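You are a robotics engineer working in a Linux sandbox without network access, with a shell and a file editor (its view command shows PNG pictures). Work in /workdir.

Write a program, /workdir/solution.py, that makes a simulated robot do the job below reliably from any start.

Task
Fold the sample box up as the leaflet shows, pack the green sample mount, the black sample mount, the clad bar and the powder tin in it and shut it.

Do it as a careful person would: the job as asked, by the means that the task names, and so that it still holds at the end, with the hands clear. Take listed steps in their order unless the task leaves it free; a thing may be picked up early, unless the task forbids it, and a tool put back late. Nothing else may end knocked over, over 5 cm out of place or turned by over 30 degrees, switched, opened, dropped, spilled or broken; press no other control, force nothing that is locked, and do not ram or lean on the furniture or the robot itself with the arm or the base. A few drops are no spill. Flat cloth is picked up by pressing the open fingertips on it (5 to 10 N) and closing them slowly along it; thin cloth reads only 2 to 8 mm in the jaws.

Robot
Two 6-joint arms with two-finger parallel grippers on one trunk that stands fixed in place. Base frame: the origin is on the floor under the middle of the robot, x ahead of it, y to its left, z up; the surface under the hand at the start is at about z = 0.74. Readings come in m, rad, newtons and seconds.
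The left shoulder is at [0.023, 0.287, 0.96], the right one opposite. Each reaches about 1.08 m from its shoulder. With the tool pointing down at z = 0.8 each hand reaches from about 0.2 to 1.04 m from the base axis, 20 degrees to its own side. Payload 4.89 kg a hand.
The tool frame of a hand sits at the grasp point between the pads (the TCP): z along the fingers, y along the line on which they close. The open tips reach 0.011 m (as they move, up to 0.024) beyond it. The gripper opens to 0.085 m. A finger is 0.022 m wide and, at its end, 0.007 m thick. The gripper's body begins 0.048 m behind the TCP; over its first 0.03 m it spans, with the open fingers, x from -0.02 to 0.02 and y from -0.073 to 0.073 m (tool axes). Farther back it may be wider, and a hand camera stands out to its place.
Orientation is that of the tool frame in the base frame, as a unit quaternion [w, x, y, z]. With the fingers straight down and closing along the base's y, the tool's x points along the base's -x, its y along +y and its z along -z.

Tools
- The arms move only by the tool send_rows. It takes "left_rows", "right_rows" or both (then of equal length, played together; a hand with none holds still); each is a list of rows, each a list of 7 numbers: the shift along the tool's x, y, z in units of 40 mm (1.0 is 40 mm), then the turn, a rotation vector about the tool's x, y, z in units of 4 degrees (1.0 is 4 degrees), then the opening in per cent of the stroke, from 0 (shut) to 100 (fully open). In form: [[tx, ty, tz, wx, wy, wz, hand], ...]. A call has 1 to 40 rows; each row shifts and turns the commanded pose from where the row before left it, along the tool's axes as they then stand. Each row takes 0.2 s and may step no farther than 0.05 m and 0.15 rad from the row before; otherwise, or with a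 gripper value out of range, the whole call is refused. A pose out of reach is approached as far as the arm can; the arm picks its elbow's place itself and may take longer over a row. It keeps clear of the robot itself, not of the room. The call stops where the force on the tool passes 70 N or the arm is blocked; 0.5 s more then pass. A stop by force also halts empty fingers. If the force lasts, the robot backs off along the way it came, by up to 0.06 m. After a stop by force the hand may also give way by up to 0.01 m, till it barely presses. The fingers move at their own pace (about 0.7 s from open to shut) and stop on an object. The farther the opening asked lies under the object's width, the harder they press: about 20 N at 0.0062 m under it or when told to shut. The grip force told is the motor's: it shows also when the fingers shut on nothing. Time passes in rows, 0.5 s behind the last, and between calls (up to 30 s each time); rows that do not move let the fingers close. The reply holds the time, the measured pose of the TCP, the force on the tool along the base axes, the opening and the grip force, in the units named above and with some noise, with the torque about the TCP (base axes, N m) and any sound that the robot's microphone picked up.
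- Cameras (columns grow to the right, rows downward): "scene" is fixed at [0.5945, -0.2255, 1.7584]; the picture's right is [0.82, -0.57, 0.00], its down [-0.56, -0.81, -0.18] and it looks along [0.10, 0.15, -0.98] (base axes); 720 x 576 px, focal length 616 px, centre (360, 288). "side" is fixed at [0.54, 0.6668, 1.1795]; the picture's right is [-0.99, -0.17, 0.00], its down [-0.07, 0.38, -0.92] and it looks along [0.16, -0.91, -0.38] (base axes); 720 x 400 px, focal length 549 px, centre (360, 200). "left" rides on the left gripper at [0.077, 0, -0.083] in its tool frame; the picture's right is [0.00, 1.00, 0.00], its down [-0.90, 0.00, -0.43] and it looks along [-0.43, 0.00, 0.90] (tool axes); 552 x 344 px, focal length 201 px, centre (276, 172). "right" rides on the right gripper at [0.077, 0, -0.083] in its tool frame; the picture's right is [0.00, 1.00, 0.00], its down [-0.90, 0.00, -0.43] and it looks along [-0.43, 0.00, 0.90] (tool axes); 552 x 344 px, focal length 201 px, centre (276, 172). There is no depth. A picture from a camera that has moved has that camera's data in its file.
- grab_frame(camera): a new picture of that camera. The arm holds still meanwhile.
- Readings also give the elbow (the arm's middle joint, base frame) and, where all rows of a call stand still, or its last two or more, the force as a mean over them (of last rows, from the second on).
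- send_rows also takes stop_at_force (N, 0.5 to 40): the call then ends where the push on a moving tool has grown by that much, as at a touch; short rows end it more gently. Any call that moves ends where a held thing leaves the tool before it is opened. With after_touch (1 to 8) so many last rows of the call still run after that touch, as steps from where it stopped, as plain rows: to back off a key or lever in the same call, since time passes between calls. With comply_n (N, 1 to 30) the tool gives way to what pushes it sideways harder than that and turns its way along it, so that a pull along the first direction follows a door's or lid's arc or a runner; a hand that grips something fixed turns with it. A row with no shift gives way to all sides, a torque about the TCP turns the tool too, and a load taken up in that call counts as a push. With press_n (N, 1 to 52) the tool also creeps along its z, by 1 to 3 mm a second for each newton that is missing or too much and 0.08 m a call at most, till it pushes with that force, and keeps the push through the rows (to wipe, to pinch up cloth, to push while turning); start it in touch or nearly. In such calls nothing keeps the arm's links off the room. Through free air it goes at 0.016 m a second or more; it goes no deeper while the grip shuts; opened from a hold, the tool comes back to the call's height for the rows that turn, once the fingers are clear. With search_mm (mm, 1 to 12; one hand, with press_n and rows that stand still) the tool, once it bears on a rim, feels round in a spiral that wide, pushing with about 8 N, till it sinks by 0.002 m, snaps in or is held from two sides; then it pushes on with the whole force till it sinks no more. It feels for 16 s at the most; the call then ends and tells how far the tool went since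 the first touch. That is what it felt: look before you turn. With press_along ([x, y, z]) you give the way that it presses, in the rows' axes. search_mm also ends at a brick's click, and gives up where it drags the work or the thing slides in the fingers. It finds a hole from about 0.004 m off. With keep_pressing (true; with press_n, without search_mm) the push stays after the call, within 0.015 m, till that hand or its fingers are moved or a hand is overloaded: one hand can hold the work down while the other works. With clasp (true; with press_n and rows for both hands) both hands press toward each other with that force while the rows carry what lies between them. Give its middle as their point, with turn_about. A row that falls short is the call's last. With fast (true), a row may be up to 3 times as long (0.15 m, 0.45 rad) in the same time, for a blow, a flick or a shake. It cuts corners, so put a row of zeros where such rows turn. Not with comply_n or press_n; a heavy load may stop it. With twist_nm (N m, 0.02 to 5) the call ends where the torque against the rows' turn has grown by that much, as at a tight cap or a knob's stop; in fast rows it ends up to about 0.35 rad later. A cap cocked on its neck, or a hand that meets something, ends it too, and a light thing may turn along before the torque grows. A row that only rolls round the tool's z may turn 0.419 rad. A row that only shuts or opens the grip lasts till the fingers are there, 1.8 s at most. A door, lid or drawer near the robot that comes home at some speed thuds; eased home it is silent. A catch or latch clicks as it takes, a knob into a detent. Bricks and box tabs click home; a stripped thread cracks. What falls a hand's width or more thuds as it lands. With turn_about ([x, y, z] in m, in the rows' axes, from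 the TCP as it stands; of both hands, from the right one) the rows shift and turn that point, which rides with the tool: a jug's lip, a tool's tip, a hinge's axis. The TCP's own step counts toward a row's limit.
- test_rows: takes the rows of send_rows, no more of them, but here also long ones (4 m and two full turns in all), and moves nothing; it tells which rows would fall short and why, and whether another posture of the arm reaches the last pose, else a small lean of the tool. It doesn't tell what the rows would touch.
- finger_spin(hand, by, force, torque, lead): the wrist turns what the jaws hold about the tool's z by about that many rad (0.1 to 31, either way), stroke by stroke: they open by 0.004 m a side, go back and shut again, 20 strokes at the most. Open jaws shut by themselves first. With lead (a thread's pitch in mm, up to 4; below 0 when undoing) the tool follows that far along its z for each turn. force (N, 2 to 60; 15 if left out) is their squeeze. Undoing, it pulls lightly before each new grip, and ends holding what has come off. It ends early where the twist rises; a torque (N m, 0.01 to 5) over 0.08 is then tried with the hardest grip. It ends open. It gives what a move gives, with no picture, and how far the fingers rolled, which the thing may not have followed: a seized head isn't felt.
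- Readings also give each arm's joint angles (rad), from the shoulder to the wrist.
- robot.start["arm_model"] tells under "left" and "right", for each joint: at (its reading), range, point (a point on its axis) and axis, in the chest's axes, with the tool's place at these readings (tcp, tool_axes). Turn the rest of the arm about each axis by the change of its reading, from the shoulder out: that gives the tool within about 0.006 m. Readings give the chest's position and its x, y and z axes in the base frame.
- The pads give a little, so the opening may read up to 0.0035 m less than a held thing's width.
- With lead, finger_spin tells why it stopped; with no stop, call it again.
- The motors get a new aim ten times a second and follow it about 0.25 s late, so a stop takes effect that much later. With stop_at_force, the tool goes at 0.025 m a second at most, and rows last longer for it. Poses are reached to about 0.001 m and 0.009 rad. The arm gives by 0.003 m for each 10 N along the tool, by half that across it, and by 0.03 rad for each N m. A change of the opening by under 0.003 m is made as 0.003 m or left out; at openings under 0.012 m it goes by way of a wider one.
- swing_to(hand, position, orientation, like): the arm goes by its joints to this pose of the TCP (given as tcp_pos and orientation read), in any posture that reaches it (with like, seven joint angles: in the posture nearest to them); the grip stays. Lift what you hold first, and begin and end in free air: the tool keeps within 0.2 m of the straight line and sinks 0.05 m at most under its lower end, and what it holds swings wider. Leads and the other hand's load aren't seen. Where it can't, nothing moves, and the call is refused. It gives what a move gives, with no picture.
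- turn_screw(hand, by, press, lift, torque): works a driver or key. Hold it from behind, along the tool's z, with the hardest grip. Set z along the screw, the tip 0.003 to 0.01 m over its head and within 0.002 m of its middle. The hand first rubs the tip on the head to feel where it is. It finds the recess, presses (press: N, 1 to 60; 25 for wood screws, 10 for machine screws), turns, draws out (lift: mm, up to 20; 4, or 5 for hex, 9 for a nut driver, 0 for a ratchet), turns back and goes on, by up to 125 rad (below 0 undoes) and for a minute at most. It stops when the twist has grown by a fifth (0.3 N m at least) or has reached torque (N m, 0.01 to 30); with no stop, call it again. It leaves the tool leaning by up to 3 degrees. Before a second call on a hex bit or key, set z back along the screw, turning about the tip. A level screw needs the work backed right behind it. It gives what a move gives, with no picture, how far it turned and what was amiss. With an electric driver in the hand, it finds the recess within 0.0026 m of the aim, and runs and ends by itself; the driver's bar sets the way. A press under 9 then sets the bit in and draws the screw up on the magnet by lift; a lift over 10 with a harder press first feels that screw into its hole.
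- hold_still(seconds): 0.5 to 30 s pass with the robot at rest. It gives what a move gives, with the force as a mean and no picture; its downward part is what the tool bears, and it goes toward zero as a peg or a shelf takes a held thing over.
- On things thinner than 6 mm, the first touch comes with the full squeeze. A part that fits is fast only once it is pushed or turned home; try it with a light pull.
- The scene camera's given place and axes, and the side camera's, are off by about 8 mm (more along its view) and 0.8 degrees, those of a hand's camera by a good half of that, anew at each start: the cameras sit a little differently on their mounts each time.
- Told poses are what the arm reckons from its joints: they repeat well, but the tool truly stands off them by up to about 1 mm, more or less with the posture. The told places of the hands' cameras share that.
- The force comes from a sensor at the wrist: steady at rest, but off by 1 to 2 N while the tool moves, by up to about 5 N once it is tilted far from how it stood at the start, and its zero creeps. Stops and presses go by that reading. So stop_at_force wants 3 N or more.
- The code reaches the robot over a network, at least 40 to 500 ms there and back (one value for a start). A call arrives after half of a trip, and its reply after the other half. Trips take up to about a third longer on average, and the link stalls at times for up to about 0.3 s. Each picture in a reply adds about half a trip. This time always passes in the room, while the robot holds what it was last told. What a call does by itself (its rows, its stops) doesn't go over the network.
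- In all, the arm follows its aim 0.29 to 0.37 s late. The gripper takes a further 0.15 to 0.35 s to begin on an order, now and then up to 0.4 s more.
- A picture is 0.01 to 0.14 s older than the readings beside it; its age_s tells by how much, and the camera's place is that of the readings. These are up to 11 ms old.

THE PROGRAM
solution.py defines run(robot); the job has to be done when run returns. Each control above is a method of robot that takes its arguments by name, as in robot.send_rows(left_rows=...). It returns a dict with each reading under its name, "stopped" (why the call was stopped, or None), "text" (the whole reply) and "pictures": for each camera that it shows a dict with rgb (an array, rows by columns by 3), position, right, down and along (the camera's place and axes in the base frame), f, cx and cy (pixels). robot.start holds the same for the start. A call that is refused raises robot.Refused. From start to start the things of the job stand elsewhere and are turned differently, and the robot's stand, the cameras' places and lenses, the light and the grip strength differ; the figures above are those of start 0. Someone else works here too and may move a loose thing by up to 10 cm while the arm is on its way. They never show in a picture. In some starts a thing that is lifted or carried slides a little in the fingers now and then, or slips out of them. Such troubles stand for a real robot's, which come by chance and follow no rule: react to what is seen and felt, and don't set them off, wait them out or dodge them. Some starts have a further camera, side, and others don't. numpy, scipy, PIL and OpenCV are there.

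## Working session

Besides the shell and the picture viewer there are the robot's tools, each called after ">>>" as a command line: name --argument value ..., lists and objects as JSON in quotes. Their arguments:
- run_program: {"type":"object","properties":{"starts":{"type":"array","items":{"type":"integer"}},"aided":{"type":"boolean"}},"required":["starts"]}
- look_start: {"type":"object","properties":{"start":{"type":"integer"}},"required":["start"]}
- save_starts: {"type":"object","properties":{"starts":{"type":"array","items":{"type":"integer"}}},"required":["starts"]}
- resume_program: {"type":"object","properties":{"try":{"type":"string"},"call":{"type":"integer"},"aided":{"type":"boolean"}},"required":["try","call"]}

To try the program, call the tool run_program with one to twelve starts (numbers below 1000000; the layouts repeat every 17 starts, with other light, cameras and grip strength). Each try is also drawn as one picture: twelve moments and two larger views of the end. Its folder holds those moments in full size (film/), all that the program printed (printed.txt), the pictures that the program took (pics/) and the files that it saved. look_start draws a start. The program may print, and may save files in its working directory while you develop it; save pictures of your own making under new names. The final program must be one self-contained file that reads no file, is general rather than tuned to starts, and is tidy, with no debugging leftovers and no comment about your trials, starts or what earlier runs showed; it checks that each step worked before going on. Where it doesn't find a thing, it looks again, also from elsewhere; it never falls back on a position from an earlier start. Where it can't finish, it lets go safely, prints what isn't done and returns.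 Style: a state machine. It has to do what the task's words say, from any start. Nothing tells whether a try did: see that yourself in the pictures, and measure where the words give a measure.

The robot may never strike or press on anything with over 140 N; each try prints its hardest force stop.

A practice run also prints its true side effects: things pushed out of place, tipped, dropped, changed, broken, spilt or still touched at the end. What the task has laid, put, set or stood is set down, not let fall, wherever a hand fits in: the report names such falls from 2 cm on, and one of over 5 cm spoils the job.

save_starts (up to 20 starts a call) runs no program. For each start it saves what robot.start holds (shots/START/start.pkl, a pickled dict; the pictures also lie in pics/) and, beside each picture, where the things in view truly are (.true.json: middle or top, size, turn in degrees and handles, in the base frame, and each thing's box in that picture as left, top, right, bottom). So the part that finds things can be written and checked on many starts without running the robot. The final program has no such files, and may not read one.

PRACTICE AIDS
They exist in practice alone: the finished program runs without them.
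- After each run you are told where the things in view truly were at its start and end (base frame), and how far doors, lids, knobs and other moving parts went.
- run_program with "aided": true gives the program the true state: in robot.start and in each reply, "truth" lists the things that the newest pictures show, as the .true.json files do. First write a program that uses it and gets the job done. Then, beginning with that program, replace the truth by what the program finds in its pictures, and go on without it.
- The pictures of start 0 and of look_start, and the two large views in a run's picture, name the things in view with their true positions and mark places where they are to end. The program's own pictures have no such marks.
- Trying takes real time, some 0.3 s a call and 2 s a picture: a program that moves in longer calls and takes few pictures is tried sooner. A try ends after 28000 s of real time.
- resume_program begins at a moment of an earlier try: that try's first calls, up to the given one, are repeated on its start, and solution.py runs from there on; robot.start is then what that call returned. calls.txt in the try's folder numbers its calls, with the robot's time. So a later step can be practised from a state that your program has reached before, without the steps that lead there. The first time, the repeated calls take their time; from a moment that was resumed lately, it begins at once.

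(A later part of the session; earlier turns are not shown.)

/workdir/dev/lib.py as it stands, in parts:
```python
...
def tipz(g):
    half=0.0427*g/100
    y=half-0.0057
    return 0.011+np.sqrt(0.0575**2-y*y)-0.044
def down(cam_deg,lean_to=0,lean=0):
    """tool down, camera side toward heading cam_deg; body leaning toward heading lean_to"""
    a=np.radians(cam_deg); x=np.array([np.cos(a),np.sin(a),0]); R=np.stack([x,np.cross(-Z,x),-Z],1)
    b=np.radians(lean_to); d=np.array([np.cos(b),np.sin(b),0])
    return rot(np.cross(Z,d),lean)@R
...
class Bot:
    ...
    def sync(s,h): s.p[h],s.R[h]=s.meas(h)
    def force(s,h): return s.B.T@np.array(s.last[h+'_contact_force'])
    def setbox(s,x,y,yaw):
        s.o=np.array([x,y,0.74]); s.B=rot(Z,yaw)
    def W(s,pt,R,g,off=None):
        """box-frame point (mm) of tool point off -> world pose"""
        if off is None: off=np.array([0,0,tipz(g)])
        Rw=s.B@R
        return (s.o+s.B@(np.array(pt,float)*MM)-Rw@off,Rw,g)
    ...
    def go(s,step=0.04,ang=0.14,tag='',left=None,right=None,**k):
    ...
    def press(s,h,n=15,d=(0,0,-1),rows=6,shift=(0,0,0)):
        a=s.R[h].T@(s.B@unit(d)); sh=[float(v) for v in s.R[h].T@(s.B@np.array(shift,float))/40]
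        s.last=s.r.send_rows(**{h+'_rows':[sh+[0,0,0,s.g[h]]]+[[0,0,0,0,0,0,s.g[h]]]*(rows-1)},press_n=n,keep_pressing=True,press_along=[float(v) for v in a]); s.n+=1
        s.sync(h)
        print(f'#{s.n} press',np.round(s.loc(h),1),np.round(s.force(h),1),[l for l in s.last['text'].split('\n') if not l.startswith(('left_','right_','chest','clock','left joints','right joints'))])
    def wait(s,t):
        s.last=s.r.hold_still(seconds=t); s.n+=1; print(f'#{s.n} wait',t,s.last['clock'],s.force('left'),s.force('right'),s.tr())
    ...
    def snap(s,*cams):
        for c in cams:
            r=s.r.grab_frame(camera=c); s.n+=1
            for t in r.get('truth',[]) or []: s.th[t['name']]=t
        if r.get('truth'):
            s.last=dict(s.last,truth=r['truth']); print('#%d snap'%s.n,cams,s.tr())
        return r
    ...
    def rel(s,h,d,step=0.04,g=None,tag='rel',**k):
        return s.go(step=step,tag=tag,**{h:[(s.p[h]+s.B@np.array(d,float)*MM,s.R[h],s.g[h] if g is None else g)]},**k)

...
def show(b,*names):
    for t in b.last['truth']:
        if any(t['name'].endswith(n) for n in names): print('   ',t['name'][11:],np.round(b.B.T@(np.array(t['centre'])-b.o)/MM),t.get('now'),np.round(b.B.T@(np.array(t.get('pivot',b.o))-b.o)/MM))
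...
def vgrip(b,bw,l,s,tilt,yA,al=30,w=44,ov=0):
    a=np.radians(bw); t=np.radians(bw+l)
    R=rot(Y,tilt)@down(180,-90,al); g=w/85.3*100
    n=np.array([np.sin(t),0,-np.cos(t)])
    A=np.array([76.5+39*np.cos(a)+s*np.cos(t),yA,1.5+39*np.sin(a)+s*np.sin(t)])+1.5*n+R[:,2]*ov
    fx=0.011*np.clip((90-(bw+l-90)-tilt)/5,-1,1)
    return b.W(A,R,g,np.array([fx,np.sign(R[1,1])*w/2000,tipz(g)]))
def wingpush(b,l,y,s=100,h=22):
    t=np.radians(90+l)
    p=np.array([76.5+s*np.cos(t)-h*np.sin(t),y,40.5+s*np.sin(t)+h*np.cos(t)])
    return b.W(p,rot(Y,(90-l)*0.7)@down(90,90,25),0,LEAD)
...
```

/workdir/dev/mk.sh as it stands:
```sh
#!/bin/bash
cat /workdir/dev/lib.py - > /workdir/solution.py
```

>>> resume_program --try "030_start8" --call 222 --aided true

```text
start 8: the program ran to its end; ended at 604 s after 18 calls; force stops 0; side effects: none; picture: runs/032_start8/film.png
truly, at the start (base frame, m): sample box middle [0.57, -0.135, 0.741], turned -77.0 degrees; green sample mount middle [0.594, 0.137, 0.75], turned -100.0 degrees; sample box inside top [0.572, -0.135, 0.743], turned -77.0 degrees; black sample mount middle [0.541, 0.054, 0.75], turned -107.0 degrees; clad bar middle [0.534, -0.432, 0.749], turned -110.0 degrees; powder tin middle [0.74, -0.37, 0.752], turned -47.0 degrees; outer cone middle [0.63, 0.315, 0.876], turned -90.0 degrees; sample box right front ear middle [0.501, -0.265, 0.741], turned to 0.0 degrees (shut 90.0, open 0.0); union nut middle [0.63, 0.315, 0.839], turned -90.0 degrees; sample box inner wall middle [0.432, -0.167, 0.741], turned to 0.0 degrees (shut 90.0, open 0.0); sample box right side middle [0.596, -0.243, 0.741], turned to 0.0 degrees (shut 90.0, open 0.0); sample box wall top middle [0.454, -0.162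, 0.741], turned to 0.0 degrees (shut 90.0, open 0.0); sample box front wall middle [0.476, -0.157, 0.741], turned to -0.0 degrees (shut 90.0, open 0.0); sample box left side middle [0.545, -0.027, 0.741], turned to 0.0 degrees (shut 90.0, open 0.0); sample box left back ear middle [0.638, -0.005, 0.741], turned to 0.0 degrees (shut 90.0, open 0.0); scrap tray middle [0.71, 0.16, 0.752], turned -90.0 degrees
truly, at the end (base frame, m): sample box middle [0.543, -0.143, 0.741], turned -78.0 degrees; green sample mount middle [0.514, -0.115, 0.753], turned -88.0 degrees; sample box inside top [0.544, -0.142, 0.743], turned -78.0 degrees; black sample mount middle [0.57, -0.103, 0.753], turned -94.0 degrees; clad bar middle [0.586, -0.17, 0.752], turned -78.0 degrees; powder tin middle [0.797, -0.413, 0.752], turned -46.0 degrees; sample box left side middle [0.523, -0.053, 0.761], turned to 89.5 degrees (shut 90.0, open 0.0); sample box right side middle [0.562, -0.232, 0.761], turned to 89.5 degrees (shut 90.0, open 0.0); sample box left lid wing middle [0.666, -0.02, 0.831], turned to 64.2 degrees (shut 90.0, open 0.0); sample box right lid wing middle [0.706, -0.202, 0.831], turned to 64.5 degrees (shut 90.0, open 0.0); outer cone middle [0.63, 0.315, 0.876], turned -90.0 degrees; sample box left back ear middle [0.598, -0.059, 0.761], turned to 92.6 degrees (shut 90.0, open 0.0); sample box right back ear middle [0.628, -0.195, 0.761], turned to 91.3 degrees (shut 90.0, open 0.0); sample box left front ear middle [0.456, -0.093, 0.761], turned to 89.5 degrees (shut 90.0, open 0.0); union nut middle [0.63, 0.315, 0.839], turned -90.0 degrees; scrap tray middle [0.71, 0.16, 0.752], turned -90.0 degrees
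truly, parts that move: sample box right front ear turns from 90 (shut) to 0 (open) degrees: 0 at the start, 0 to 0 on the way, 0 at the end; sample box inner wall turns from 90 (shut) to 0 (open) degrees: 0 at the start, 0 to 94.3 on the way, 94.3 at the end; sample box right side turns from 90 (shut) to 0 (open) degrees: 0 at the start, 0 to 89.5 on the way, 89.5 at the end; sample box wall top turns from 90 (shut) to 0 (open) degrees: 0 at the start, 0 to 84.6 on the way, 84.6 at the end; sample box front wall turns from 90 (shut) to 0 (open) degrees: -0 at the start, -0 to 89.2 on the way, 89.2 at the end; sample box left side turns from 90 (shut) to 0 (open) degrees: 0 at the start, 0 to 89.5 on the way, 89.5 at the end; sample box left back ear turns from 90 (shut) to 0 (open) degrees: 0 at the start, 0 to 92.6 on the way, 92.6 at the end; sample box left front ear turns from 90 (shut) to 0 (open) degrees: 89.5 at the start, 89.5 to 89.5 on the way, 89.5 at the end
#1 rel | l tip [-31.7  35.8  96.1] e [ -1.6   1.4 -14.9] 0.8 F [ 0.5 -0.2 -1.5] o 0.0/21 T [0. 0. 1.] -78 0 fw:89 iw:94 lf:103 lfe:90 ls:90 rbe:91 rlw:64 rs:90 wt:85
#2  | r tip [  -0.2 -260.1  159.2] e [-0.3 -0.2 -0.8] 0.4 F [ 0.1 -0.3  0.7] o 40.8/0 T bw:45 lbe:93 llw:64
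#3  | l tip [110.1 263.4   8.5] e [0.6 0.2 0.4] 0.2 F [ 0.3 -0.1  0.2] o 62.5/0 T rlw:64
#4  | l tip [110.1 263.6  79.9] e [0.5 0.4 0.8] 0.2 F [ 0.1 -0.3 -1.4] o 39.3/21 T 
weight [-0.1616 -0.2718 -1.6   ]
#5  | l tip [-21.9  34.  101.3] e [ 0.1  0.  -0.1] 0.3 F [ 0.3  0.  -0.5] o 49.3/0 T bw:45 fw:89 iw:94 lfe:90 wt:85
#6  | l tip [ 40.  193.7   7.8] e [-0.2  0.2 -0.3] 0.4 F [ 0.4 -0.3  0.3] o 61.5/0 T 
#7  | l tip [ 40.1 193.9  79.1] e [-0.   0.4  0. ] 0.4 F [ 0.4 -0.1 -1.2] o 39.5/21 T rs:90
weight [-0.0551  0.2167 -1.5   ]
#8  | l tip [ 34.7  34.5 100.1] e [-0.4  0.5 -1.3] 0.2 F [ 0.3 -0.1 -0.7] o 48.8/0 T fw:89 rbe:91
#9  | l tip [ -0.2 260.  159.5] e [-0.3 -0.1 -0.5] 0.3 F [ 0.4 -0.6 -0.4] o 41.5/0 T rlw:64 rs:90
#10  | r tip [ -70.3 -279.7    6.5] e [-0.1  0.2 -0.2] 0.3 F [ 0.2 -0.1  1.2] o 50.8/0 T fw:89 iw:94
#11  | r tip [ -70.6 -279.9   79. ] e [-0.4 -0.  -0.6] 0.3 F [ 0.2 -0.8 -1.2] o 28.0/26 T rlw:64
weight [ 0.0676 -0.6288 -2.4   ]
#12  | r tip [ 35.5 -33.7 100.5] e [ 0.4  0.3 -0.3] 0.3 F [0.9 0.8 1. ] o 37.5/0 T bw:45 fw:89 iw:94 lf:103 wt:85
#13  | r tip [ 144.5 -263.7    8.7] e [ 0.3 -0.5 -0.3] 0.3 F [-0.5 -0.4  1.3] o 69.5/0 T lfe:90 llw:64 ls:90
#14  | r tip [ 144.5 -263.7   78.4] e [ 0.3 -0.6 -0.5] 0.3 F [-0.  -1.   0.9] o 38.7/0 T 
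weight [ 0.4797 -0.6163 -0.4   ]
#15  | r tip [-21.5 -34.3 101.1] e [ 0.5 -0.3 -0.6] 0.2 F [ 0.  -0.3  0.9] o 55.5/0 T bw:45 fw:89 iw:94 wt:85
#16  | r tip [   0.2 -260.5  158.9] e [ 0.1 -0.5 -1.1] 0.3 F [-0.7  0.1  0.8] o 42.5/0 T llw:64
#18 snap ('scene', 'side') T
```

```bash
cd /workdir; dev/mk.sh <<'E'
def run(robot):
    b=Bot(robot); b.setbox(0.543,-0.143,12.3)
    b.go(left=[b.W([-7,200,140],down(90,90,20),0),wingpush(b,40,135)],right=[b.W([250,-200,160],down(180,-90,30),50),b.W([250,-80,130],down(180,-90,30),50),vgrip(b,38,0,141,10,-67,ov=22)])
    for bw,l,d,tilt,ov in [(50,0,141,12,22),(65,0,141,15,22),(80,0,130,25,0),(90,5,110,35,0),(90,20,100,45,0),(90,40,100,48,0)]:
        b.go(tag=str((bw,l,d)),right=[8,vgrip(b,bw,l,d,tilt,-67,ov=ov)])
    b.snap('scene','side'); show(b,'lid','flap','wing')
    b.go(left=[4,wingpush(b,40,105)])
    b.go(step=0.004,left=[wingpush(b,40,85)],right=[vgrip(b,90,40,100,48,-47)])
    b.snap('scene','side'); show(b,'lid','flap','wing')
    for l in (48,56,65):
        b.go(step=0.005,left=[wingpush(b,l,85)],right=[vgrip(b,90,l,100,90-l,-47)]); show(b,'lid','wing')
    b.go(step=0.005,left=[wingpush(b,65,110)],right=[vgrip(b,90,65,100,25,-47,al=0,w=44)]); show(b,'lid','wing')
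    b.go(left=[b.W([-20,130,150],down(90,90,20),0)],right=[vgrip(b,90,65,100,25,-47,al=0,w=0)])
    for l in (72,77,82,87,90,92):
        b.go(tag=str(l),right=[4,vgrip(b,90,l,100,max(0,90-l),-47,al=0,w=0)]); show(b,'flap')
        if b.force('right')[2]>15: break
    b.snap('scene','side')
    b.wait(7)
    b.rel('right',[0,0,10],step=0.004)
    b.rel('right',[0,0,130],step=0.02)
    b.snap('scene','side')
    b.wait(20)
    b.snap('scene','side')
E
```

```text
(no output)
```

>>> resume_program --try "032_start8" --call 240 --aided true

```text
start 8: the program ran to its end; ended at 675 s after 29 calls; force stops 0; side effects: none; picture: runs/033_start8/film.png
truly, at the start (base frame, m): sample box middle [0.57, -0.135, 0.741], turned -77.0 degrees; green sample mount middle [0.594, 0.137, 0.75], turned -100.0 degrees; sample box inside top [0.572, -0.135, 0.743], turned -77.0 degrees; black sample mount middle [0.541, 0.054, 0.75], turned -107.0 degrees; clad bar middle [0.534, -0.432, 0.749], turned -110.0 degrees; powder tin middle [0.74, -0.37, 0.752], turned -47.0 degrees; outer cone middle [0.63, 0.315, 0.876], turned -90.0 degrees; sample box right front ear middle [0.501, -0.265, 0.741], turned to 0.0 degrees (shut 90.0, open 0.0); union nut middle [0.63, 0.315, 0.839], turned -90.0 degrees; sample box inner wall middle [0.432, -0.167, 0.741], turned to 0.0 degrees (shut 90.0, open 0.0); sample box right side middle [0.596, -0.243, 0.741], turned to 0.0 degrees (shut 90.0, open 0.0); sample box wall top middle [0.454, -0.162, 0.741], turned to 0.0 degrees (shut 90.0, open 0.0); sample box front wall middle [0.476, -0.157, 0.741], turned to -0.0 degrees (shut 90.0, open 0.0); sample box left side middle [0.545, -0.027, 0.741], turned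 to 0.0 degrees (shut 90.0, open 0.0); sample box left back ear middle [0.638, -0.005, 0.741], turned to 0.0 degrees (shut 90.0, open 0.0); scrap tray middle [0.71, 0.16, 0.752], turned -90.0 degrees
truly, at the end (base frame, m): sample box middle [0.502, -0.142, 0.741], turned -99.0 degrees; green sample mount middle [0.489, -0.106, 0.753], turned -110.0 degrees; sample box inside top [0.504, -0.143, 0.743], turned -99.0 degrees; black sample mount middle [0.545, -0.116, 0.753], turned -116.0 degrees; clad bar middle [0.538, -0.182, 0.752], turned -98.0 degrees; powder tin middle [0.797, -0.413, 0.752], turned -46.0 degrees; sample box lid flap middle [0.628, -0.161, 0.909], turned to 102.7 degrees (shut 90.0, open 0.0); sample box right lid wing middle [0.599, -0.254, 0.845], turned to 51.7 degrees (shut 90.0, open 0.0); sample box left side middle [0.516, -0.051, 0.761], turned to 88.4 degrees (shut 90.0, open 0.0); sample box left lid wing middle [0.628, -0.064, 0.845], turned to 51.5 degrees (shut 90.0, open 0.0); sample box lid middle [0.624, -0.161, 0.839], turned to 26.6 degrees (shut 90.0, open 0.0); sample box left front ear middle [0.44, -0.064, 0.761], turned to 89.8 degrees (shut 90.0, open 0.0); sample box wall top middle [0.43, -0.131, 0.781], turned to 84.6 degrees (shut 90.0, open 0.0); sample box left back ear middle [0.584, -0.084, 0.761], turned to 93.0 degrees (shut 90.0, open 0.0); sample box inner wall middle [0.433, -0.132, 0.762], turned to 94.3 degrees (shut 90.0, open 0.0); sample box front wall middle [0.426, -0.131, 0.761], turned to 89.2 degrees (shut 90.0, open 0.0)
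truly, parts that move: sample box right front ear turns from 90 (shut) to 0 (open) degrees: 0 at the start, 0 to 0 on the way, 0 at the end; sample box inner wall turns from 90 (shut) to 0 (open) degrees: 0 at the start, 0 to 94.3 on the way, 94.3 at the end; sample box right side turns from 90 (shut) to 0 (open) degrees: 0 at the start, 0 to 89.5 on the way, 88.4 at the end; sample box wall top turns from 90 (shut) to 0 (open) degrees: 0 at the start, 0 to 84.6 on the way, 84.6 at the end; sample box front wall turns from 90 (shut) to 0 (open) degrees: -0 at the start, -0 to 89.2 on the way, 89.2 at the end; sample box left side turns from 90 (shut) to 0 (open) degrees: 0 at the start, 0 to 89.5 on the way, 88.4 at the end; sample box left back ear turns from 90 (shut) to 0 (open) degrees: 0 at the start, 0 to 103.7 on the way, 93 at the end; sample box left front ear turns from 90 (shut) to 0 (open) degrees: 89.5 at the start, 89.5 to 89.8 on the way, 89.8 at the end
 102.7 [  5.   6. 175.]
#14  | l tip [-14.8  95.1  87.5] e [0.  0.3 0.4] 0.5 F [-0.   0.8 -1.4] o 0.0/21 | r tip [ -3.2 -65.9 102.6] e [ 1.  -0.   2.1] 0.7 F [ 2.7 -0.5  4.7] o 43.2/2 T [-21.  15.   2.] -96 0 bw:91 l:27 llw:86
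    right lid wing [-22. -84. 100.] 64.5 [ -8. -82. 104.]
    left lid wing [ 33.  89. 100.] 85.9 [ 46.  83. 105.]
    lid [ 19.   1. 104.] 26.8 [50. -9. 41.]
#15  | l tip [-20.5  95.7  74.3] e [0.  0.8 0.3] 0.3 F [-0.5  2.  -1.7] o 0.0/22 | r tip [-10.4 -66.1  92.2] e [ 1.3 -0.2  3.6] 0.6 F [ 3.1 -1.9  9. ] o 43.5/3 T [-19.  14.   3.] -97 1 l:36 llw:90 wt:85
    right lid wing [-31. -82.  92.] 64.5 [-17. -80.  98.]
    left lid wing [27. 88. 95.] 90.3 [ 40.  84. 101.]
    lid [ 11.   2. 100.] 36.2 [ 52. -11.  42.]
#16  | l tip [-24.7  95.1  59.1] e [0.2 0.3 0.7] 0.5 F [-0.1  1.8 -2.8] o 0.0/22 | r tip [-16.3 -66.4  79.3] e [ 1.8 -0.5  5.1] 0.5 F [ 3.8 -1.9 12.9] o 45.5/4 T [-17.  15.   5.] -98 2 iw:94 l:46 llw:98 rbe:97 rlw:60 rs:88
    right lid wing [-40. -80.  81.] 59.8 [-27. -78.  89.]
    left lid wing [22. 87. 87.] 98.2 [33. 85. 96.]
    lid [ 3.  3. 92.] 46.4 [ 54. -13.  44.]
#17  | l tip [-24.7 106.8  59.4] e [  0.3 -13.1   0.9] 0.6 F [ 0.5 -0.8 -1.1] o 0.0/21 | r tip [-14.4 -68.   83.4] e [-0.9 -3.5 -1.2] 11.8 F [ 1.3 -0.7  1.9] o 44.0/0 stopped in row 3 (right hand): the held thing left the tool; T [-22.  13.   1.] -98 0 bw:91 l:47 llw:85 ls:89 rlw:56
    right lid wing [-42. -81.  81.] 56.5 [-30. -76.  88.]
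    left lid wing [19. 92. 79.] 84.7 [30. 87. 88.]
    lid [ 0.  5. 88.] 47.3 [ 50. -13.  40.]
#18  | l tip [-19.8 130.3 149.6] e [ 0.2  0.2 -0.4] 0.2 F [ 0.8 -1.  -1.2] o 0.0/21 | r tip [-13.2 -47.2  84.3] e [ 0.3 -0.1  0.2] 0.3 F [ 1.  -0.2  2.5] o 0.0/21 T [-37.   9.   1.] -98 0 iw:94 l:42 lbe:96 llw:64 rbe:96
#19 72 | r tip [-15.6 -46.3  78.8] e [2.6 0.7 5.9] 0.3 F [ 5.3  1.1 15.9] o 0.0/20 T l:47 lbe:102 llw:58 rbe:102
    lid flap [-73.  22. 122.] 102.7 [-66.  20. 135.]
#21 snap ('scene', 'side') T fw:89 l:48 lbe:104 llw:55 rbe:104 rlw:55
#22 wait 7 647.9 [ 0.7089 -0.9734 -1.4   ] [2.2736 1.0395 6.    ] T l:52 llw:44 rlw:44
#23 rel | r tip [-18.6 -47.   82.5] e [-0.4 -0.  -0.4] 0.2 F [ 1.2 -0.6  1.4] o 0.0/21 T [-40.  10.   1.] -99 0 l:46 lbe:98 llw:52 rbe:98 rlw:52
#24 rel | r tip [-18.2 -46.9 212.9] e [-0.1  0.1  0. ] 0.2 F [0.7 0.1 1.3] o 0.0/21 T l:27 lbe:93 lfe:90 ls:88 rbe:92
#26 snap ('scene', 'side') T 
#27 wait 20 673.7 [ 0.9256 -0.9183 -1.1   ] [ 0.2931 -0.0639  1.1   ] T 
#29 snap ('scene', 'side') T
```

```bash
cd /workdir; cut -c1-230 runs/033_start8/printed.txt | sed -n '1,20p'
```

```text
#1  | l tip [ -7.5 144.7  99.9] e [-0.2 -0.2  0.7] 0.5 F [ 0.1 -0.4 -0.6] o 0.0/21 | r tip [224.8 -75.5  79.7] e [ 0.1 -0.5 -0. ] 0.4 F [-0.1  0.5  2. ] o 42.5/0 T [0. 0. 1.] -78 0 bw:45 lbe:93 lf:103 lfe:90 llw:64 ls:90 rbe:91 rl
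#2 (50, 0, 141) | r tip [197.7 -75.3 106.4] e [-0.1 -0.2 -0.4] 0.2 F [ 0.4 -0.2  1.4] o 42.5/0 T bw:50
#3 (65, 0, 141) | r tip [157.1 -75.1 132.4] e [ 0.4 -0.2  0.2] 0.6 F [0.2 1.2 1.4] o 42.5/0 T bw:63 l:2
#4 (80, 0, 130) | r tip [112.7 -86.6 154.1] e [ 0.1 -0.6  1. ] 0.4 F [0.8 0.1 1.3] o 42.5/0 T bw:76 l:4
#5 (90, 5, 110) | r tip [ 71.5 -86.4 135.7] e [ 0.4 -0.3  0.8] 0.2 F [1.  0.7 2.4] o 42.8/0 T bw:89 l:6 rs:90
#6 (90, 20, 100) | r tip [ 44.4 -86.  120.7] e [ 0.7 -0.1  1.2] 0.5 F [2.2 0.  2.5] o 42.8/0 T bw:91 l:18 rbe:92
#7 (90, 40, 100) | r tip [  8.9 -86.1 108.9] e [ 0.7 -0.1  1.3] 0.5 F [2.1 1.4 2.2] o 42.8/1 T [-12.   3.   1.] -82 0 l:30
#9 snap ('scene', 'side') T 
    right lid wing [  9. -92.  97.] 64.5 [ 21. -86. 102.]
    left lid wing [20. 94. 97.] 64.2 [ 33.  87. 102.]
    lid [ 28.   0. 102.] 30.1 [64. -3. 40.]
    lid flap [-20.   3. 153.] 102.7 [-10.   2. 163.]
#10  | l tip [ -6.8 114.8  99.6] e [ 0.5 -0.1  0.4] 0.4 F [ 0.  -0.4 -0.6] o 0.0/21 T 
#11  | l tip [-7.3 95.  99.4] e [-0.   0.2  0.2] 0.4 F [-1.   2.5 -0.4] o 0.0/21 | r tip [  8.8 -67.2 109.2] e [ 0.7 -1.2  1.7] 0.4 F [ 2.1 -3.9  3.9] o 43.2/2 T [-23.  14.   1.] -94 0 bw:88 l:21 llw:80
#13 snap ('scene', 'side') T l:22
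    right lid wing [-10. -87. 106.] 64.5 [  5. -84. 108.]
    left lid wing [ 39.  90. 106.] 80.2 [ 53.  84. 108.]
    lid [ 29.  -0. 108.] 21.5 [52. -7. 40.]
    lid flap [ -6.  10. 167.] 102.7 [  5.   6. 175.]
#14  | l tip [-14.8  95.1  87.5] e [0.  0.3 0.4] 0.5 F [-0.   0.8 -1.4] o 0.0/21 | r tip [ -3.2 -65.9 102.6] e [ 1.  -0.   2.1] 0.7 F [ 2.7 -0.5  4.7] o 43.2/2 T [-21.  15.   2.] -96 0 bw:91 l:27 llw:86
```

```bash
cd /workdir; cat >> dev/lib.py <<'E'
def clamp(b,bw,l,y,s=114,h=18):
    a=np.radians(bw); t=np.radians(bw+l); out={}
    x=76.5+39*np.cos(a)+s*np.cos(t)-h*np.sin(t); z=1.5+39*np.sin(a)+s*np.sin(t)+h*np.cos(t)
    return {k:[b.W([x,sg*y,z],down(90*sg,90*sg,25),0,np.array([-0.011,0.007*sg,tipz(0)]))] for k,sg in(('left',1),('right',-1))}
E
dev/mk.sh <<'E'
def run(robot):
    b=Bot(robot); b.setbox(0.543,-0.143,12.3)
    b.go(**clamp(b,45,0,135))
    b.go(step=0.01,**clamp(b,45,0,110))
    b.go(step=0.004,**clamp(b,45,0,86)); show(b,'lid','wing')
    for bw,l in [(55,0),(65,1),(75,3),(85,5),(90,10),(91,20),(91,30),(91,40),(91,48),(91,56),(91,65),(91,72),(91,78)]:
        b.go(step=0.008,tag=str((bw,l)),**clamp(b,bw,l,86))
    show(b,'lid','wing','flap')
    b.snap('scene','side')
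    b.wait(5)
    b.go(step=0.004,**clamp(b,91,78,110)); show(b,'lid','wing','flap')
    b.go(left=[b.W([-20,160,150],down(90,90,20),0)],right=[b.W([-20,-110,150],down(-90),0),b.W([-35,0,150],down(-90),0)])
    b.snap('scene','side'); show(b,'lid','wing','flap')
    b.go(right=[b.W([-35,0,80],down(-90),0),4,b.W([-35,0,39],down(-90),0)]); show(b,'lid','wing','flap')
    b.wait(7)
    b.rel('right',[0,0,10],step=0.004)
    b.rel('right',[0,0,130],step=0.02)
    b.snap('scene','side')
    b.wait(20)
    b.snap('scene','side'); show(b,'lid','wing','flap')
E
```

```text
(no output)
```

>>> resume_program --try "032_start8" --call 240 --aided true

```text
start 8: the program ran to its end; ended at 683 s after 32 calls; force stops 0; side effects: none; picture: runs/034_start8/film.png
truly, at the start (base frame, m): sample box middle [0.57, -0.135, 0.741], turned -77.0 degrees; green sample mount middle [0.594, 0.137, 0.75], turned -100.0 degrees; sample box inside top [0.572, -0.135, 0.743], turned -77.0 degrees; black sample mount middle [0.541, 0.054, 0.75], turned -107.0 degrees; clad bar middle [0.534, -0.432, 0.749], turned -110.0 degrees; powder tin middle [0.74, -0.37, 0.752], turned -47.0 degrees; outer cone middle [0.63, 0.315, 0.876], turned -90.0 degrees; sample box right front ear middle [0.501, -0.265, 0.741], turned to 0.0 degrees (shut 90.0, open 0.0); union nut middle [0.63, 0.315, 0.839], turned -90.0 degrees; sample box inner wall middle [0.432, -0.167, 0.741], turned to 0.0 degrees (shut 90.0, open 0.0); sample box right side middle [0.596, -0.243, 0.741], turned to 0.0 degrees (shut 90.0, open 0.0); sample box wall top middle [0.454, -0.162, 0.741], turned to 0.0 degrees (shut 90.0, open 0.0); sample box front wall middle [0.476, -0.157, 0.741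], turned to -0.0 degrees (shut 90.0, open 0.0); sample box left side middle [0.545, -0.027, 0.741], turned to 0.0 degrees (shut 90.0, open 0.0); sample box left back ear middle [0.638, -0.005, 0.741], turned to 0.0 degrees (shut 90.0, open 0.0); scrap tray middle [0.71, 0.16, 0.752], turned -90.0 degrees
truly, at the end (base frame, m): sample box middle [0.536, -0.144, 0.741], turned -78.0 degrees; green sample mount middle [0.508, -0.116, 0.753], turned -88.0 degrees; sample box inside top [0.538, -0.144, 0.743], turned -78.0 degrees; black sample mount middle [0.563, -0.104, 0.753], turned -94.0 degrees; clad bar middle [0.579, -0.171, 0.752], turned -78.0 degrees; powder tin middle [0.797, -0.413, 0.752], turned -46.0 degrees; sample box left side middle [0.517, -0.055, 0.761], turned to 89.5 degrees (shut 90.0, open 0.0); sample box wall top middle [0.465, -0.16, 0.781], turned to 84.6 degrees (shut 90.0, open 0.0); sample box left lid wing middle [0.653, -0.023, 0.834], turned to 64.3 degrees (shut 90.0, open 0.0); sample box inner wall middle [0.468, -0.159, 0.762], turned to 94.3 degrees (shut 90.0, open 0.0); sample box front wall middle [0.461, -0.161, 0.761], turned to 89.2 degrees (shut 90.0, open 0.0); sample box left back ear middle [0.592, -0.061, 0.761], turned to 92.6 degrees (shut 90.0, open 0.0); sample box right side middle [0.556, -0.234, 0.761], turned to 89.5 degrees (shut 90.0, open 0.0); sample box lid middle [0.682, -0.112, 0.824], turned to 10.6 degrees (shut 90.0, open 0.0); sample box lid flap middle [0.711, -0.106, 0.887], turned to 102.6 degrees (shut 90.0, open 0.0); sample box right back ear middle [0.622, -0.196, 0.761], turned to 91.7 degrees (shut 90.0, open 0.0)
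truly, parts that move: sample box right front ear turns from 90 (shut) to 0 (open) degrees: 0 at the start, 0 to 0 on the way, 0 at the end; sample box inner wall turns from 90 (shut) to 0 (open) degrees: 0 at the start, 0 to 94.3 on the way, 94.3 at the end; sample box right side turns from 90 (shut) to 0 (open) degrees: 0 at the start, 0 to 89.5 on the way, 89.5 at the end; sample box wall top turns from 90 (shut) to 0 (open) degrees: 0 at the start, 0 to 84.6 on the way, 84.6 at the end; sample box front wall turns from 90 (shut) to 0 (open) degrees: -0 at the start, -0 to 89.2 on the way, 89.2 at the end; sample box left side turns from 90 (shut) to 0 (open) degrees: 0 at the start, 0 to 89.5 on the way, 89.5 at the end; sample box left back ear turns from 90 (shut) to 0 (open) degrees: 0 at the start, 0 to 92.6 on the way, 92.6 at the end; sample box left lid wing turns from 90 (shut) to 0 (open) degrees: 64.2 at the start, 64.2 to 94.3 on the way, 64.3 at the end
0.0/21 | r tip [-18.9 -96.2 111.5] e [ 0.6 -0.3  1.4] 0.3 F [ 1.2 -2.   2.3] o 0.0/22 T l:32 rlw:92
#12 (91, 48) | l tip [-28.7  95.5  97.6] e [ 0.3 -0.5  0.5] 0.3 F [ 0.7 -0.4 -0.7] o 0.0/21 | r tip [-29.2 -95.7  98.1] e [-0.1  0.2  1. ] 0.4 F [ 1.  -1.   2.1] o 0.0/21 T bw:42 fw:89 llw:64 rlw:65
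#13 (91, 56) | l tip [-36.4  95.6  83.7] e [ 0.1 -0.3  0.8] 0.5 F [ 0.9 -0.9 -0.9] o 0.0/21 | r tip [-36.9 -95.8  84. ] e [-0.3  0.1  1.1] 0.4 F [ 0.4 -0.3  1.4] o 0.0/21 T 
#14 (91, 65) | l tip [-42.4  95.3  66. ] e [ 0.2 -0.6  0.2] 0.3 F [ 1.  -0.5 -0.9] o 0.0/21 | r tip [-42.8 -95.2  67.1] e [-0.1  0.7  1.3] 0.4 F [ 0.3 -0.3  1.4] o 0.0/21 T 
#15 (91, 72) | l tip [-45.8  95.6  52.6] e [-0.3 -0.3  0.6] 0.3 F [ 1.1 -0.5 -0.8] o 0.0/21 | r tip [-45.4 -95.2  52.9] e [0.1 0.6 0.9] 0.4 F [0.8 0.  1.8] o 0.0/21 T 
#16 (91, 78) | l tip [-46.5  95.   40.6] e [-0.  -1.   0.6] 0.3 F [ 1.  -0.7 -0.7] o 0.0/21 | r tip [-46.7 -95.4  41.1] e [-0.2  0.5  1.1] 0.4 F [ 0.8 -0.1  2.7] o 0.0/21 T 
    right lid wing [134. -93.  94.] 64.6 [143. -86.  84.]
    left lid wing [133.  94.  94.] 64.3 [142.  88.  84.]
#18 snap ('scene', 'side') T 
#19 wait 5 639.0 [ 0.9469 -0.8206 -0.9   ] [ 0.8793 -0.1917  2.4   ] T 
#20  | l tip [-46.8 118.8  40.7] e [-0.3 -1.1  0.7] 0.5 F [ 0.7 -1.3 -1.1] o 0.0/21 | r tip [ -46.4 -119.    41.1] e [0.1 0.9 1.1] 0.4 F [ 0.7 -0.8  1.7] o 0.0/21 T 
    right lid wing [134. -93.  94.] 64.6 [143. -86.  84.]
    left lid wing [133.  94.  94.] 64.3 [142.  88.  84.]
#21  | l tip [-20.  159.4 150.2] e [ 0.1 -0.5  0.1] 0.4 F [ 0.5 -0.8 -1. ] o 0.0/21 | r tip [-35.    1.1 151. ] e [0.1 1.1 1. ] 0.5 F [0.4 0.  0.8] o 0.0/21 T l:11
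#23 snap ('scene', 'side') T 
    left lid wing [133.  94.  94.] 64.3 [142.  88.  84.]
    lid [142.   1.  84.] 10.6 [99. -0. 27.]
#24  | r tip [-34.6   0.8  40.6] e [0.5 0.7 1.6] 0.6 F [0.1 0.2 1.2] o 0.0/21 T 
    lid [142.   1.  84.] 10.6 [99. -0. 27.]
    left lid wing [133.  94.  94.] 64.3 [142.  88.  84.]
#25 wait 7 655.9 [ 0.5561 -0.7353 -1.1   ] [0.0426 0.1954 1.1   ] T 
#26 rel | r tip [-34.9   0.9  50.1] e [0.3 0.7 1.1] 0.6 F [ 0.1 -0.6  0.5] o 0.0/21 T 
#27 rel | r tip [-34.8   1.1 180.6] e [0.3 0.9 1.6] 0.6 F [ 0.3 -0.7  1.1] o 0.0/21 T lf:103
#29 snap ('scene', 'side') T 
#30 wait 20 681.6 [ 0.6751 -0.6589 -1.2   ] [ 0.6112 -0.9521  1.3   ] T 
#32 snap ('scene', 'side') T 
    left lid wing [133.  94.  94.] 64.3 [142.  88.  84.]
    lid [142.   1.  84.] 10.6 [99. -0. 27.]
    lid flap [172.   0. 147.] 102.6 [186.   0. 141.]
```

```bash
cd /workdir; cut -c1-250 runs/034_start8/printed.txt | sed -n '1,24p' | sed 's/ e \[[^]]*\] [0-9.]*//g; s/ o 0.0\/[0-9]*//g'
```

```text
#1  | l tip [165.2 145.5 116.8] F [ 0.8 -0.6 -0.7] | r tip [ 165.  -145.1  117.7] F [0.3 0.3 0.6] T [0. 0. 1.] -78 0 bw:45 lbe:93 lf:103 llw:64 ls:90 rbe:91 rlw:64 rs:90
#2  | l tip [165.  120.7 117.6] F [ 0.8 -0.6 -1.1] | r tip [ 165.2 -120.5  117.6] F [-0.8 -0.5  1.4] T 
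#3  | l tip [165.   97.5 117.5] F [0.1 2.5 0.3] | r tip [164.9 -97.4 118.3] F [ 1.3 -3.4  1.9] T [-1.  0.  1.] -78 0 bw:44 llw:92 rlw:91
    left lid wing [148.  86.  90.] 92.3 [156.  88.  78.]
    right lid wing [148. -87.  90.] 90.8 [156. -87.  78.]
    lid [156.  -0.  78.] 0.3 [105.   1.  28.]
#4 (55, 0) | l tip [142.9  97.  131.8] F [ 0.9  1.5 -2.2] | r tip [142.9 -96.4 132.1] F [ 0.1 -3.3 -0.1] T [0. 0. 1.] -78 0 bw:53 llw:94 rlw:93
#5 (65, 1) | l tip [116.8  96.5 143.1] F [ 1.6  1.5 -2. ] | r tip [116.1 -96.5 143.7] F [-0.1 -2.2  0.3] T bw:63 l:2
#6 (75, 3) | l tip [ 85.6  96.2 149.3] F [ 1.1  1.7 -2.5] | r tip [ 85.7 -96.5 149.6] F [ 1.4 -2.   0.3] T bw:74 l:3 wt:85
#7 (85, 5) | l tip [ 54.9  96.5 149.8] F [ 1.4  2.1 -1.3] | r tip [ 55.2 -96.  150. ] F [ 1.3 -3.   0.6] T [-6.  0.  1.] -78 0 bw:82 l:4
#8 (90, 10) | l tip [ 32.   96.5 145.6] F [1.  1.8 0.1] | r tip [ 32.2 -96.2 145.8] F [ 0.5 -2.8  1.5] T bw:88 l:7
#9 (91, 20) | l tip [ 11.4  96.8 136. ] F [ 1.5  1.3 -0.6] | r tip [ 11.3 -95.9 136.3] F [ 0.8 -2.2  1.8] T bw:91 l:14 llw:93 rbe:92
#10 (91, 30) | l tip [ -5.1  96.2 124.6] F [1.2 1.8 0.3] | r tip [ -5.7 -95.9 125.2] F [ 0.8 -2.4  2. ] T [-7.  1.  1.] -78 0 iw:94 l:23 llw:94
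#11 (91, 40) | l tip [-19.6  96.1 110.3] F [ 1.4  1.1 -0.4] | r tip [-18.9 -96.2 111.5] F [ 1.2 -2.   2.3] T l:32 rlw:92
#12 (91, 48) | l tip [-28.7  95.5  97.6] F [ 0.7 -0.4 -0.7] | r tip [-29.2 -95.7  98.1] F [ 1.  -1.   2.1] T bw:42 fw:89 llw:64 rlw:65
#13 (91, 56) | l tip [-36.4  95.6  83.7] F [ 0.9 -0.9 -0.9] | r tip [-36.9 -95.8  84. ] F [ 0.4 -0.3  1.4] T 
#14 (91, 65) | l tip [-42.4  95.3  66. ] F [ 1.  -0.5 -0.9] | r tip [-42.8 -95.2  67.1] F [ 0.3 -0.3  1.4] T 
#15 (91, 72) | l tip [-45.8  95.6  52.6] F [ 1.1 -0.5 -0.8] | r tip [-45.4 -95.2  52.9] F [0.8 0.  1.8] T 
#16 (91, 78) | l tip [-46.5  95.   40.6] F [ 1.  -0.7 -0.7] | r tip [-46.7 -95.4  41.1] F [ 0.8 -0.1  2.7] T 
    right lid wing [134. -93.  94.] 64.6 [143. -86.  84.]
    left lid wing [133.  94.  94.] 64.3 [142.  88.  84.]
#18 snap ('scene', 'side') T 
#19 wait 5 639.0 [ 0.9469 -0.8206 -0.9   ] [ 0.8793 -0.1917  2.4   ] T 
#20  | l tip [-46.8 118.8  40.7] F [ 0.7 -1.3 -1.1] | r tip [ -46.4 -119.    41.1] F [ 0.7 -0.8  1.7] T 
```

```bash
cd /workdir; dev/mk.sh <<'E'
def run(robot):
    b=Bot(robot); b.setbox(0.543,-0.143,12.3)
    R=down(180,180,20); BACK=np.array([-0.011,0,tipz(0)]); S=112
    b.go(left=[b.W([-71,45,130],R,0,BACK),b.W([-71,45,52],R,0,BACK)],right=[b.W([250,-200,160],down(180,-90,30),50),b.W([250,-80,130],down(180,-90,30),50),vgrip(b,38,0,141,10,-65,ov=22)])
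    b.press('left',12)
    for bw,l,d,tilt,ov in [(50,0,141,12,22),(65,0,141,15,22),(80,0,130,25,0),(90,5,125,35,0),(90,20,120,45,0),(90,35,115,45,0),(90,47,S,43,0)]:
        b.go(tag=str((bw,l,d)),right=[8,vgrip(b,bw,l,d,tilt,-65,ov=ov)])
    b.wait(5)
    b.rel('left',[-10,10,25]); b.sync('left')
    b.go(left=[b.W([-80,135,110],down(120,120,20),0),wingpush(b,45,115,S)])
    b.snap('scene','side'); show(b,'lid','flap','wing')
    b.go(left=[4,wingpush(b,45,103,S)])
    b.go(step=0.004,left=[wingpush(b,45,83,S)],right=[vgrip(b,90,47,S,43,-45)])
    b.snap('scene','side'); show(b,'lid','flap','wing')
    for l in (52,58,65,72):
        b.go(step=0.005,left=[wingpush(b,l-2,83,S)],right=[vgrip(b,90,l,S,90-l,-45)]); show(b,'lid','wing')
    for i in range(3):
        b.go(step=0.005,left=[wingpush(b,70,110,S)],right=[vgrip(b,90,72,S,18,-45,al=0,w=44)])
        if not b.last['stopped']: break
    show(b,'lid','wing')
    b.go(left=[b.W([-20,130,150],down(90,90,20),0)],right=[vgrip(b,90,72,S,18,-45,al=0,w=0)])
    for l in (77,82,87,90,92):
        b.go(tag=str(l),right=[4,vgrip(b,90,l,S,max(0,90-l),-45,al=0,w=0)]); show(b,'flap')
        if b.force('right')[2]>15: break
    b.snap('scene','side')
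    b.wait(7)
    b.rel('right',[0,0,10],step=0.004)
    b.rel('right',[0,0,130],step=0.02)
    b.snap('scene','side')
    b.wait(20)
    b.snap('scene','side'); show(b,'lid','flap','wing')
E
```

```text
(no output)
```

>>> resume_program --try "032_start8" --call 240 --aided true

```text
start 8: the program ran to its end; ended at 693 s after 39 calls; force stops 0; side effects: none; picture: runs/035_start8/film.png
truly, at the start (base frame, m): sample box middle [0.57, -0.135, 0.741], turned -77.0 degrees; green sample mount middle [0.594, 0.137, 0.75], turned -100.0 degrees; sample box inside top [0.572, -0.135, 0.743], turned -77.0 degrees; black sample mount middle [0.541, 0.054, 0.75], turned -107.0 degrees; clad bar middle [0.534, -0.432, 0.749], turned -110.0 degrees; powder tin middle [0.74, -0.37, 0.752], turned -47.0 degrees; outer cone middle [0.63, 0.315, 0.876], turned -90.0 degrees; sample box right front ear middle [0.501, -0.265, 0.741], turned to 0.0 degrees (shut 90.0, open 0.0); union nut middle [0.63, 0.315, 0.839], turned -90.0 degrees; sample box inner wall middle [0.432, -0.167, 0.741], turned to 0.0 degrees (shut 90.0, open 0.0); sample box right side middle [0.596, -0.243, 0.741], turned to 0.0 degrees (shut 90.0, open 0.0); sample box wall top middle [0.454, -0.162, 0.741], turned to 0.0 degrees (shut 90.0, open 0.0); sample box front wall middle [0.476, -0.157, 0.741], turned to -0.0 degrees (shut 90.0, open 0.0); sample box left side middle [0.545, -0.027, 0.741], turned to 0.0 degrees (shut 90.0, open 0.0); sample box left back ear middle [0.638, -0.005, 0.741], turned to 0.0 degrees (shut 90.0, open 0.0); scrap tray middle [0.71, 0.16, 0.752], turned -90.0 degrees
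truly, at the end (base frame, m): sample box middle [0.542, -0.141, 0.741], turned -78.0 degrees; green sample mount middle [0.513, -0.113, 0.753], turned -88.0 degrees; sample box inside top [0.543, -0.141, 0.743], turned -78.0 degrees; black sample mount middle [0.569, -0.101, 0.753], turned -94.0 degrees; clad bar middle [0.585, -0.168, 0.752], turned -78.0 degrees; powder tin middle [0.797, -0.413, 0.752], turned -46.0 degrees; sample box left lid wing middle [0.525, -0.055, 0.764], turned to 87.5 degrees (shut 90.0, open 0.0); sample box left side middle [0.522, -0.052, 0.761], turned to 91.4 degrees (shut 90.0, open 0.0); sample box wall top middle [0.47, -0.157, 0.781], turned to 84.6 degrees (shut 90.0, open 0.0); sample box lid middle [0.546, -0.14, 0.779], turned to 90.5 degrees (shut 90.0, open 0.0); sample box right lid wing middle [0.563, -0.226, 0.764], turned to 87.1 degrees (shut 90.0, open 0.0); sample box lid flap middle [0.48, -0.155, 0.763], turned to 102.6 degrees (shut 90.0, open 0.0); sample box left back ear middle [0.597, -0.058, 0.76], turned to 92.6 degrees (shut 90.0, open 0.0); sample box inner wall middle [0.474, -0.156, 0.762], turned to 94.3 degrees (shut 90.0, open 0.0); sample box right side middle [0.561, -0.231, 0.761], turned to 89.4 degrees (shut 90.0, open 0.0); sample box front wall middle [0.467, -0.158, 0.761], turned to 89.2 degrees (shut 90.0, open 0.0)
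truly, parts that move: sample box right front ear turns from 90 (shut) to 0 (open) degrees: 0 at the start, 0 to 0 on the way, 0 at the end; sample box inner wall turns from 90 (shut) to 0 (open) degrees: 0 at the start, 0 to 94.3 on the way, 94.3 at the end; sample box right side turns from 90 (shut) to 0 (open) degrees: 0 at the start, 0 to 89.5 on the way, 89.4 at the end; sample box wall top turns from 90 (shut) to 0 (open) degrees: 0 at the start, 0 to 84.6 on the way, 84.6 at the end; sample box front wall turns from 90 (shut) to 0 (open) degrees: -0 at the start, -0 to 89.3 on the way, 89.2 at the end; sample box left side turns from 90 (shut) to 0 (open) degrees: 0 at the start, 0 to 92 on the way, 91.4 at the end; sample box left back ear turns from 90 (shut) to 0 (open) degrees: 0 at the start, 0 to 92.6 on the way, 92.6 at the end; sample box left lid wing turns from 90 (shut) to 0 (open) degrees: 64.2 at the start, 64.2 to 102 on the way, 87.5 at the end
 -0.6] o 0.0/16 | r tip [-29.1 -64.3  81. ] e [-0.  -0.3  1.7] 0.3 F [ 0.8 -4.7  3. ] o 44.0/3 T fw:89 l:63
    right lid wing [  3. -85.  61.] 101.9 [ 12. -87.  72.]
    left lid wing [ 3. 83. 61.] 102.0 [12. 86. 72.]
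    lid [11. -0. 72.] 62.8 [76. -0. 40.]
#22  | l tip [-37.9  94.1  54. ] e [-0.5  1.   0.4] 0.3 F [ 0.2  2.5 -0.3] o 0.0/16 | r tip [-32.9 -64.5  67.9] e [ 0.1 -0.5  1.8] 0.2 F [ 0.3 -3.7  2.7] o 44.0/2 T [-0. -1.  1.] -78 0 l:70 llw:100 rlw:101
    right lid wing [  1. -84.  52.] 101.4 [  8. -88.  64.]
    left lid wing [ 1. 84. 52.] 99.7 [ 8. 86. 64.]
    lid [ 8. -1. 64.] 69.8 [76. -0. 40.]
#23  | l tip [-37.7 120.5  53.3] e [-0.2  0.5 -0.3] 0.2 F [ 0.7 -1.  -0.9] o 0.0/21 | r tip [-29.6 -66.8  77.8] e [-0.1  0.1  1.2] 0.3 F [ 0.6 -0.   0.2] o 42.5/0 T [-1.  2.  1.] -78 0 l:71 llw:90 rlw:87
    right lid wing [  1. -86.  50.] 86.8 [  7. -84.  63.]
    left lid wing [-0. 89. 50.] 89.6 [ 7. 90. 63.]
    lid [ 8.  2. 63.] 70.6 [75.  2. 40.]
#24  | l tip [-20.2 130.2 150.4] e [-0.3  0.1  0.4] 0.4 F [ 0.7 -0.5 -1.4] o 0.0/21 | r tip [-29.6 -44.7  77.6] e [-0.1  0.3  1. ] 0.1 F [ 0.3 -0.1  0.4] o 0.0/19 T bw:91
#25 77 | r tip [-32.2 -44.3  69.4] e [0.2 0.4 2.2] 0.6 F [ 1.4 -0.5  2.2] o 0.0/16 T l:75
    lid flap [-64.   2.  61.] 102.7 [-63.   1.  76.]
#26 82 | r tip [-34.1 -44.6  59.8] e [0.2 0.4 2.2] 0.2 F [-0.3 -0.4  3.9] o 0.0/16 T l:80 llw:89
    lid flap [-65.   2.  48.] 102.6 [-66.   2.  64.]
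#27 87 | r tip [-35.3 -44.5  49.7] e [0.  0.5 1.9] 0.3 F [-0.  -1.   3.5] o 0.0/16 T l:85 llw:88
    lid flap [-65.   2.  35.] 102.6 [-67.   2.  51.]
#28 90 | r tip [-35.8 -44.4  44.2] e [-0.2  0.5  2.2] 0.5 F [0.5 0.5 3.4] o 0.0/16 T l:88
    lid flap [-65.   2.  29.] 102.6 [-68.   2.  44.]
#29 92 | r tip [-39.6 -44.8  39.6] e [0.4 0.1 1.5] 0.4 F [ 0.9 -0.7  3.4] o 0.0/16 T l:90
    lid flap [-64.   2.  23.] 102.6 [-68.   2.  38.]
#31 snap ('scene', 'side') T rs:89
#32 wait 7 666.6 [ 0.501  -0.5186 -1.2   ] [ 0.3181 -0.8882  2.1   ] T 
#33 rel | r tip [-39.7 -44.5  49.5] e [0.3 0.4 1.4] 0.4 F [ 0.  -0.9  0.8] o 0.0/20 T 
#34 rel | r tip [-39.8 -44.9 179.6] e [0.2 0.  1.5] 0.4 F [-0.4 -0.3  0.9] o 0.0/19 T lbe:93 ls:91
#36 snap ('scene', 'side') T 
#37 wait 20 692.3 [ 0.501  -0.5186 -1.1   ] [-0.3357 -0.1315  0.8   ] T 
#39 snap ('scene', 'side') T 
    left lid wing [ 1. 90. 24.] 87.5 [ 3. 89. 39.]
    lid [ 4.  2. 39.] 90.5 [75.  2. 40.]
    right lid wing [  2. -85.  24.] 87.1 [  4. -85.  39.]
    lid flap [-64.   2.  23.] 102.6 [-68.   2.  37.]
```

```bash
cd /workdir; cut -c1-250 runs/035_start8/printed.txt | sed -n '1,30p' | sed 's/ e \[[^]]*\] [0-9.]*//g; s/ o 0.0\/[0-9]*//g'
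```

```text
#1  | l tip [-81.   44.8  49.2] F [ 0.1 -0.2 -0.3] | r tip [224.8 -73.4  80. ] F [-0.3  0.3  1.7] o 42.5/0 T [0. 0. 1.] -78 0 fw:89 iw:94 lbe:93 lf:103 ls:90 rbe:91 rlw:64 rs:90 wt:85
#2 press [-80.8  44.7  39.6] [-1.2  3.7 12.5] []
#3 (50, 0, 141) | l F [-1  3 12] | r tip [197.9 -73.1 107. ] F [ 0.6 -0.3  1.3] o 42.5/0 T 
#4 (65, 0, 141) | l F [-1  3 13] | r tip [157.1 -73.1 132.6] F [0.7 0.4 1. ] o 42.5/0 T l:2
#5 (80, 0, 130) | l F [-1  4 12] | r tip [112.9 -84.8 154. ] F [0.9 1.2 1.4] o 42.8/0 T l:4
#6 (90, 5, 125) | l F [-1  3 13] | r tip [ 70.1 -84.1 151. ] F [0.5 1.  2.3] o 42.8/0 T l:6 llw:64
#7 (90, 20, 120) | l F [-1  3 12] | r tip [ 37.1 -83.8 139.6] F [1.4 0.5 2.8] o 42.8/1 T l:18 rbe:92
#8 (90, 35, 115) | l F [-1  3 12] | r tip [ 11.8 -83.7 121. ] F [2.1 0.7 2. ] o 42.8/0 T l:33
#9 (90, 47, 112) | l F [-1  3 12] | r tip [-11.6 -83.5 111.4] F [2.2 0.7 2.1] o 42.8/0 T l:45
#10 wait 5 629.7 [-1.2136  2.4139 12.2   ] [1.8953 0.7126 2.1   ] T 
#11 rel | l tip [-90.7  55.3  59. ] F [ 0.3 -0.6 -1. ] T 
#12  | l tip [-20.8 124.4 101.1] F [ 0.1 -0.7 -0.8] T lbe:93
#14 snap ('scene', 'side') T 
    right lid wing [ 13. -93.  83.] 64.5 [ 24. -87.  90.]
    left lid wing [13. 93. 83.] 64.2 [24. 87. 90.]
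    lid flap [-35.   0. 127.] 102.7 [-27.  -0. 140.]
    lid [25. -0. 90.] 45.0 [76. -0. 40.]
#15  | l tip [-21.1 112.4  99.9] F [ 0.5 -0.7 -0.2] T 
#16  | l tip [-20.9  93.8 100.1] F [ 0.8  3.6 -0.5] | r tip [-11.4 -64.9 111.5] F [ 1.  -4.7  2.9] o 43.5/2 T [-0. -1.  1.] -78 0 llw:100 ls:92 rlw:101
#18 snap ('scene', 'side') T 
    right lid wing [ 13. -85.  82.] 101.3 [ 25. -87.  91.]
    left lid wing [12. 84. 82.] 100.5 [24. 87. 91.]
    lid flap [-35.  -1. 127.] 102.7 [-27.  -0. 140.]
    lid [25. -0. 90.] 45.0 [76. -0. 40.]
#19  | l tip [-25.6  93.8  91.9] F [0.9 2.5 0.7] | r tip [-17.1 -64.3 104. ] F [ 0.8 -3.3  2.6] o 44.0/2 T l:50 llw:101 rlw:102
    right lid wing [  9. -85.  77.] 101.6 [ 21. -87.  86.]
    left lid wing [10. 84. 77.] 101.1 [21. 87. 86.]
    lid [20. -0. 86.] 49.5 [76. -0. 40.]
#20  | l tip [-30.9  93.3  80.7] F [0.7 3.4 0.2] | r tip [-23.7 -64.6  93.5] F [ 1.  -3.4  1.9] o 44.0/2 T [-1. -1.  1.] -78 0 l:56 llw:102
    right lid wing [  5. -84.  69.] 101.5 [ 16. -87.  80.]
```

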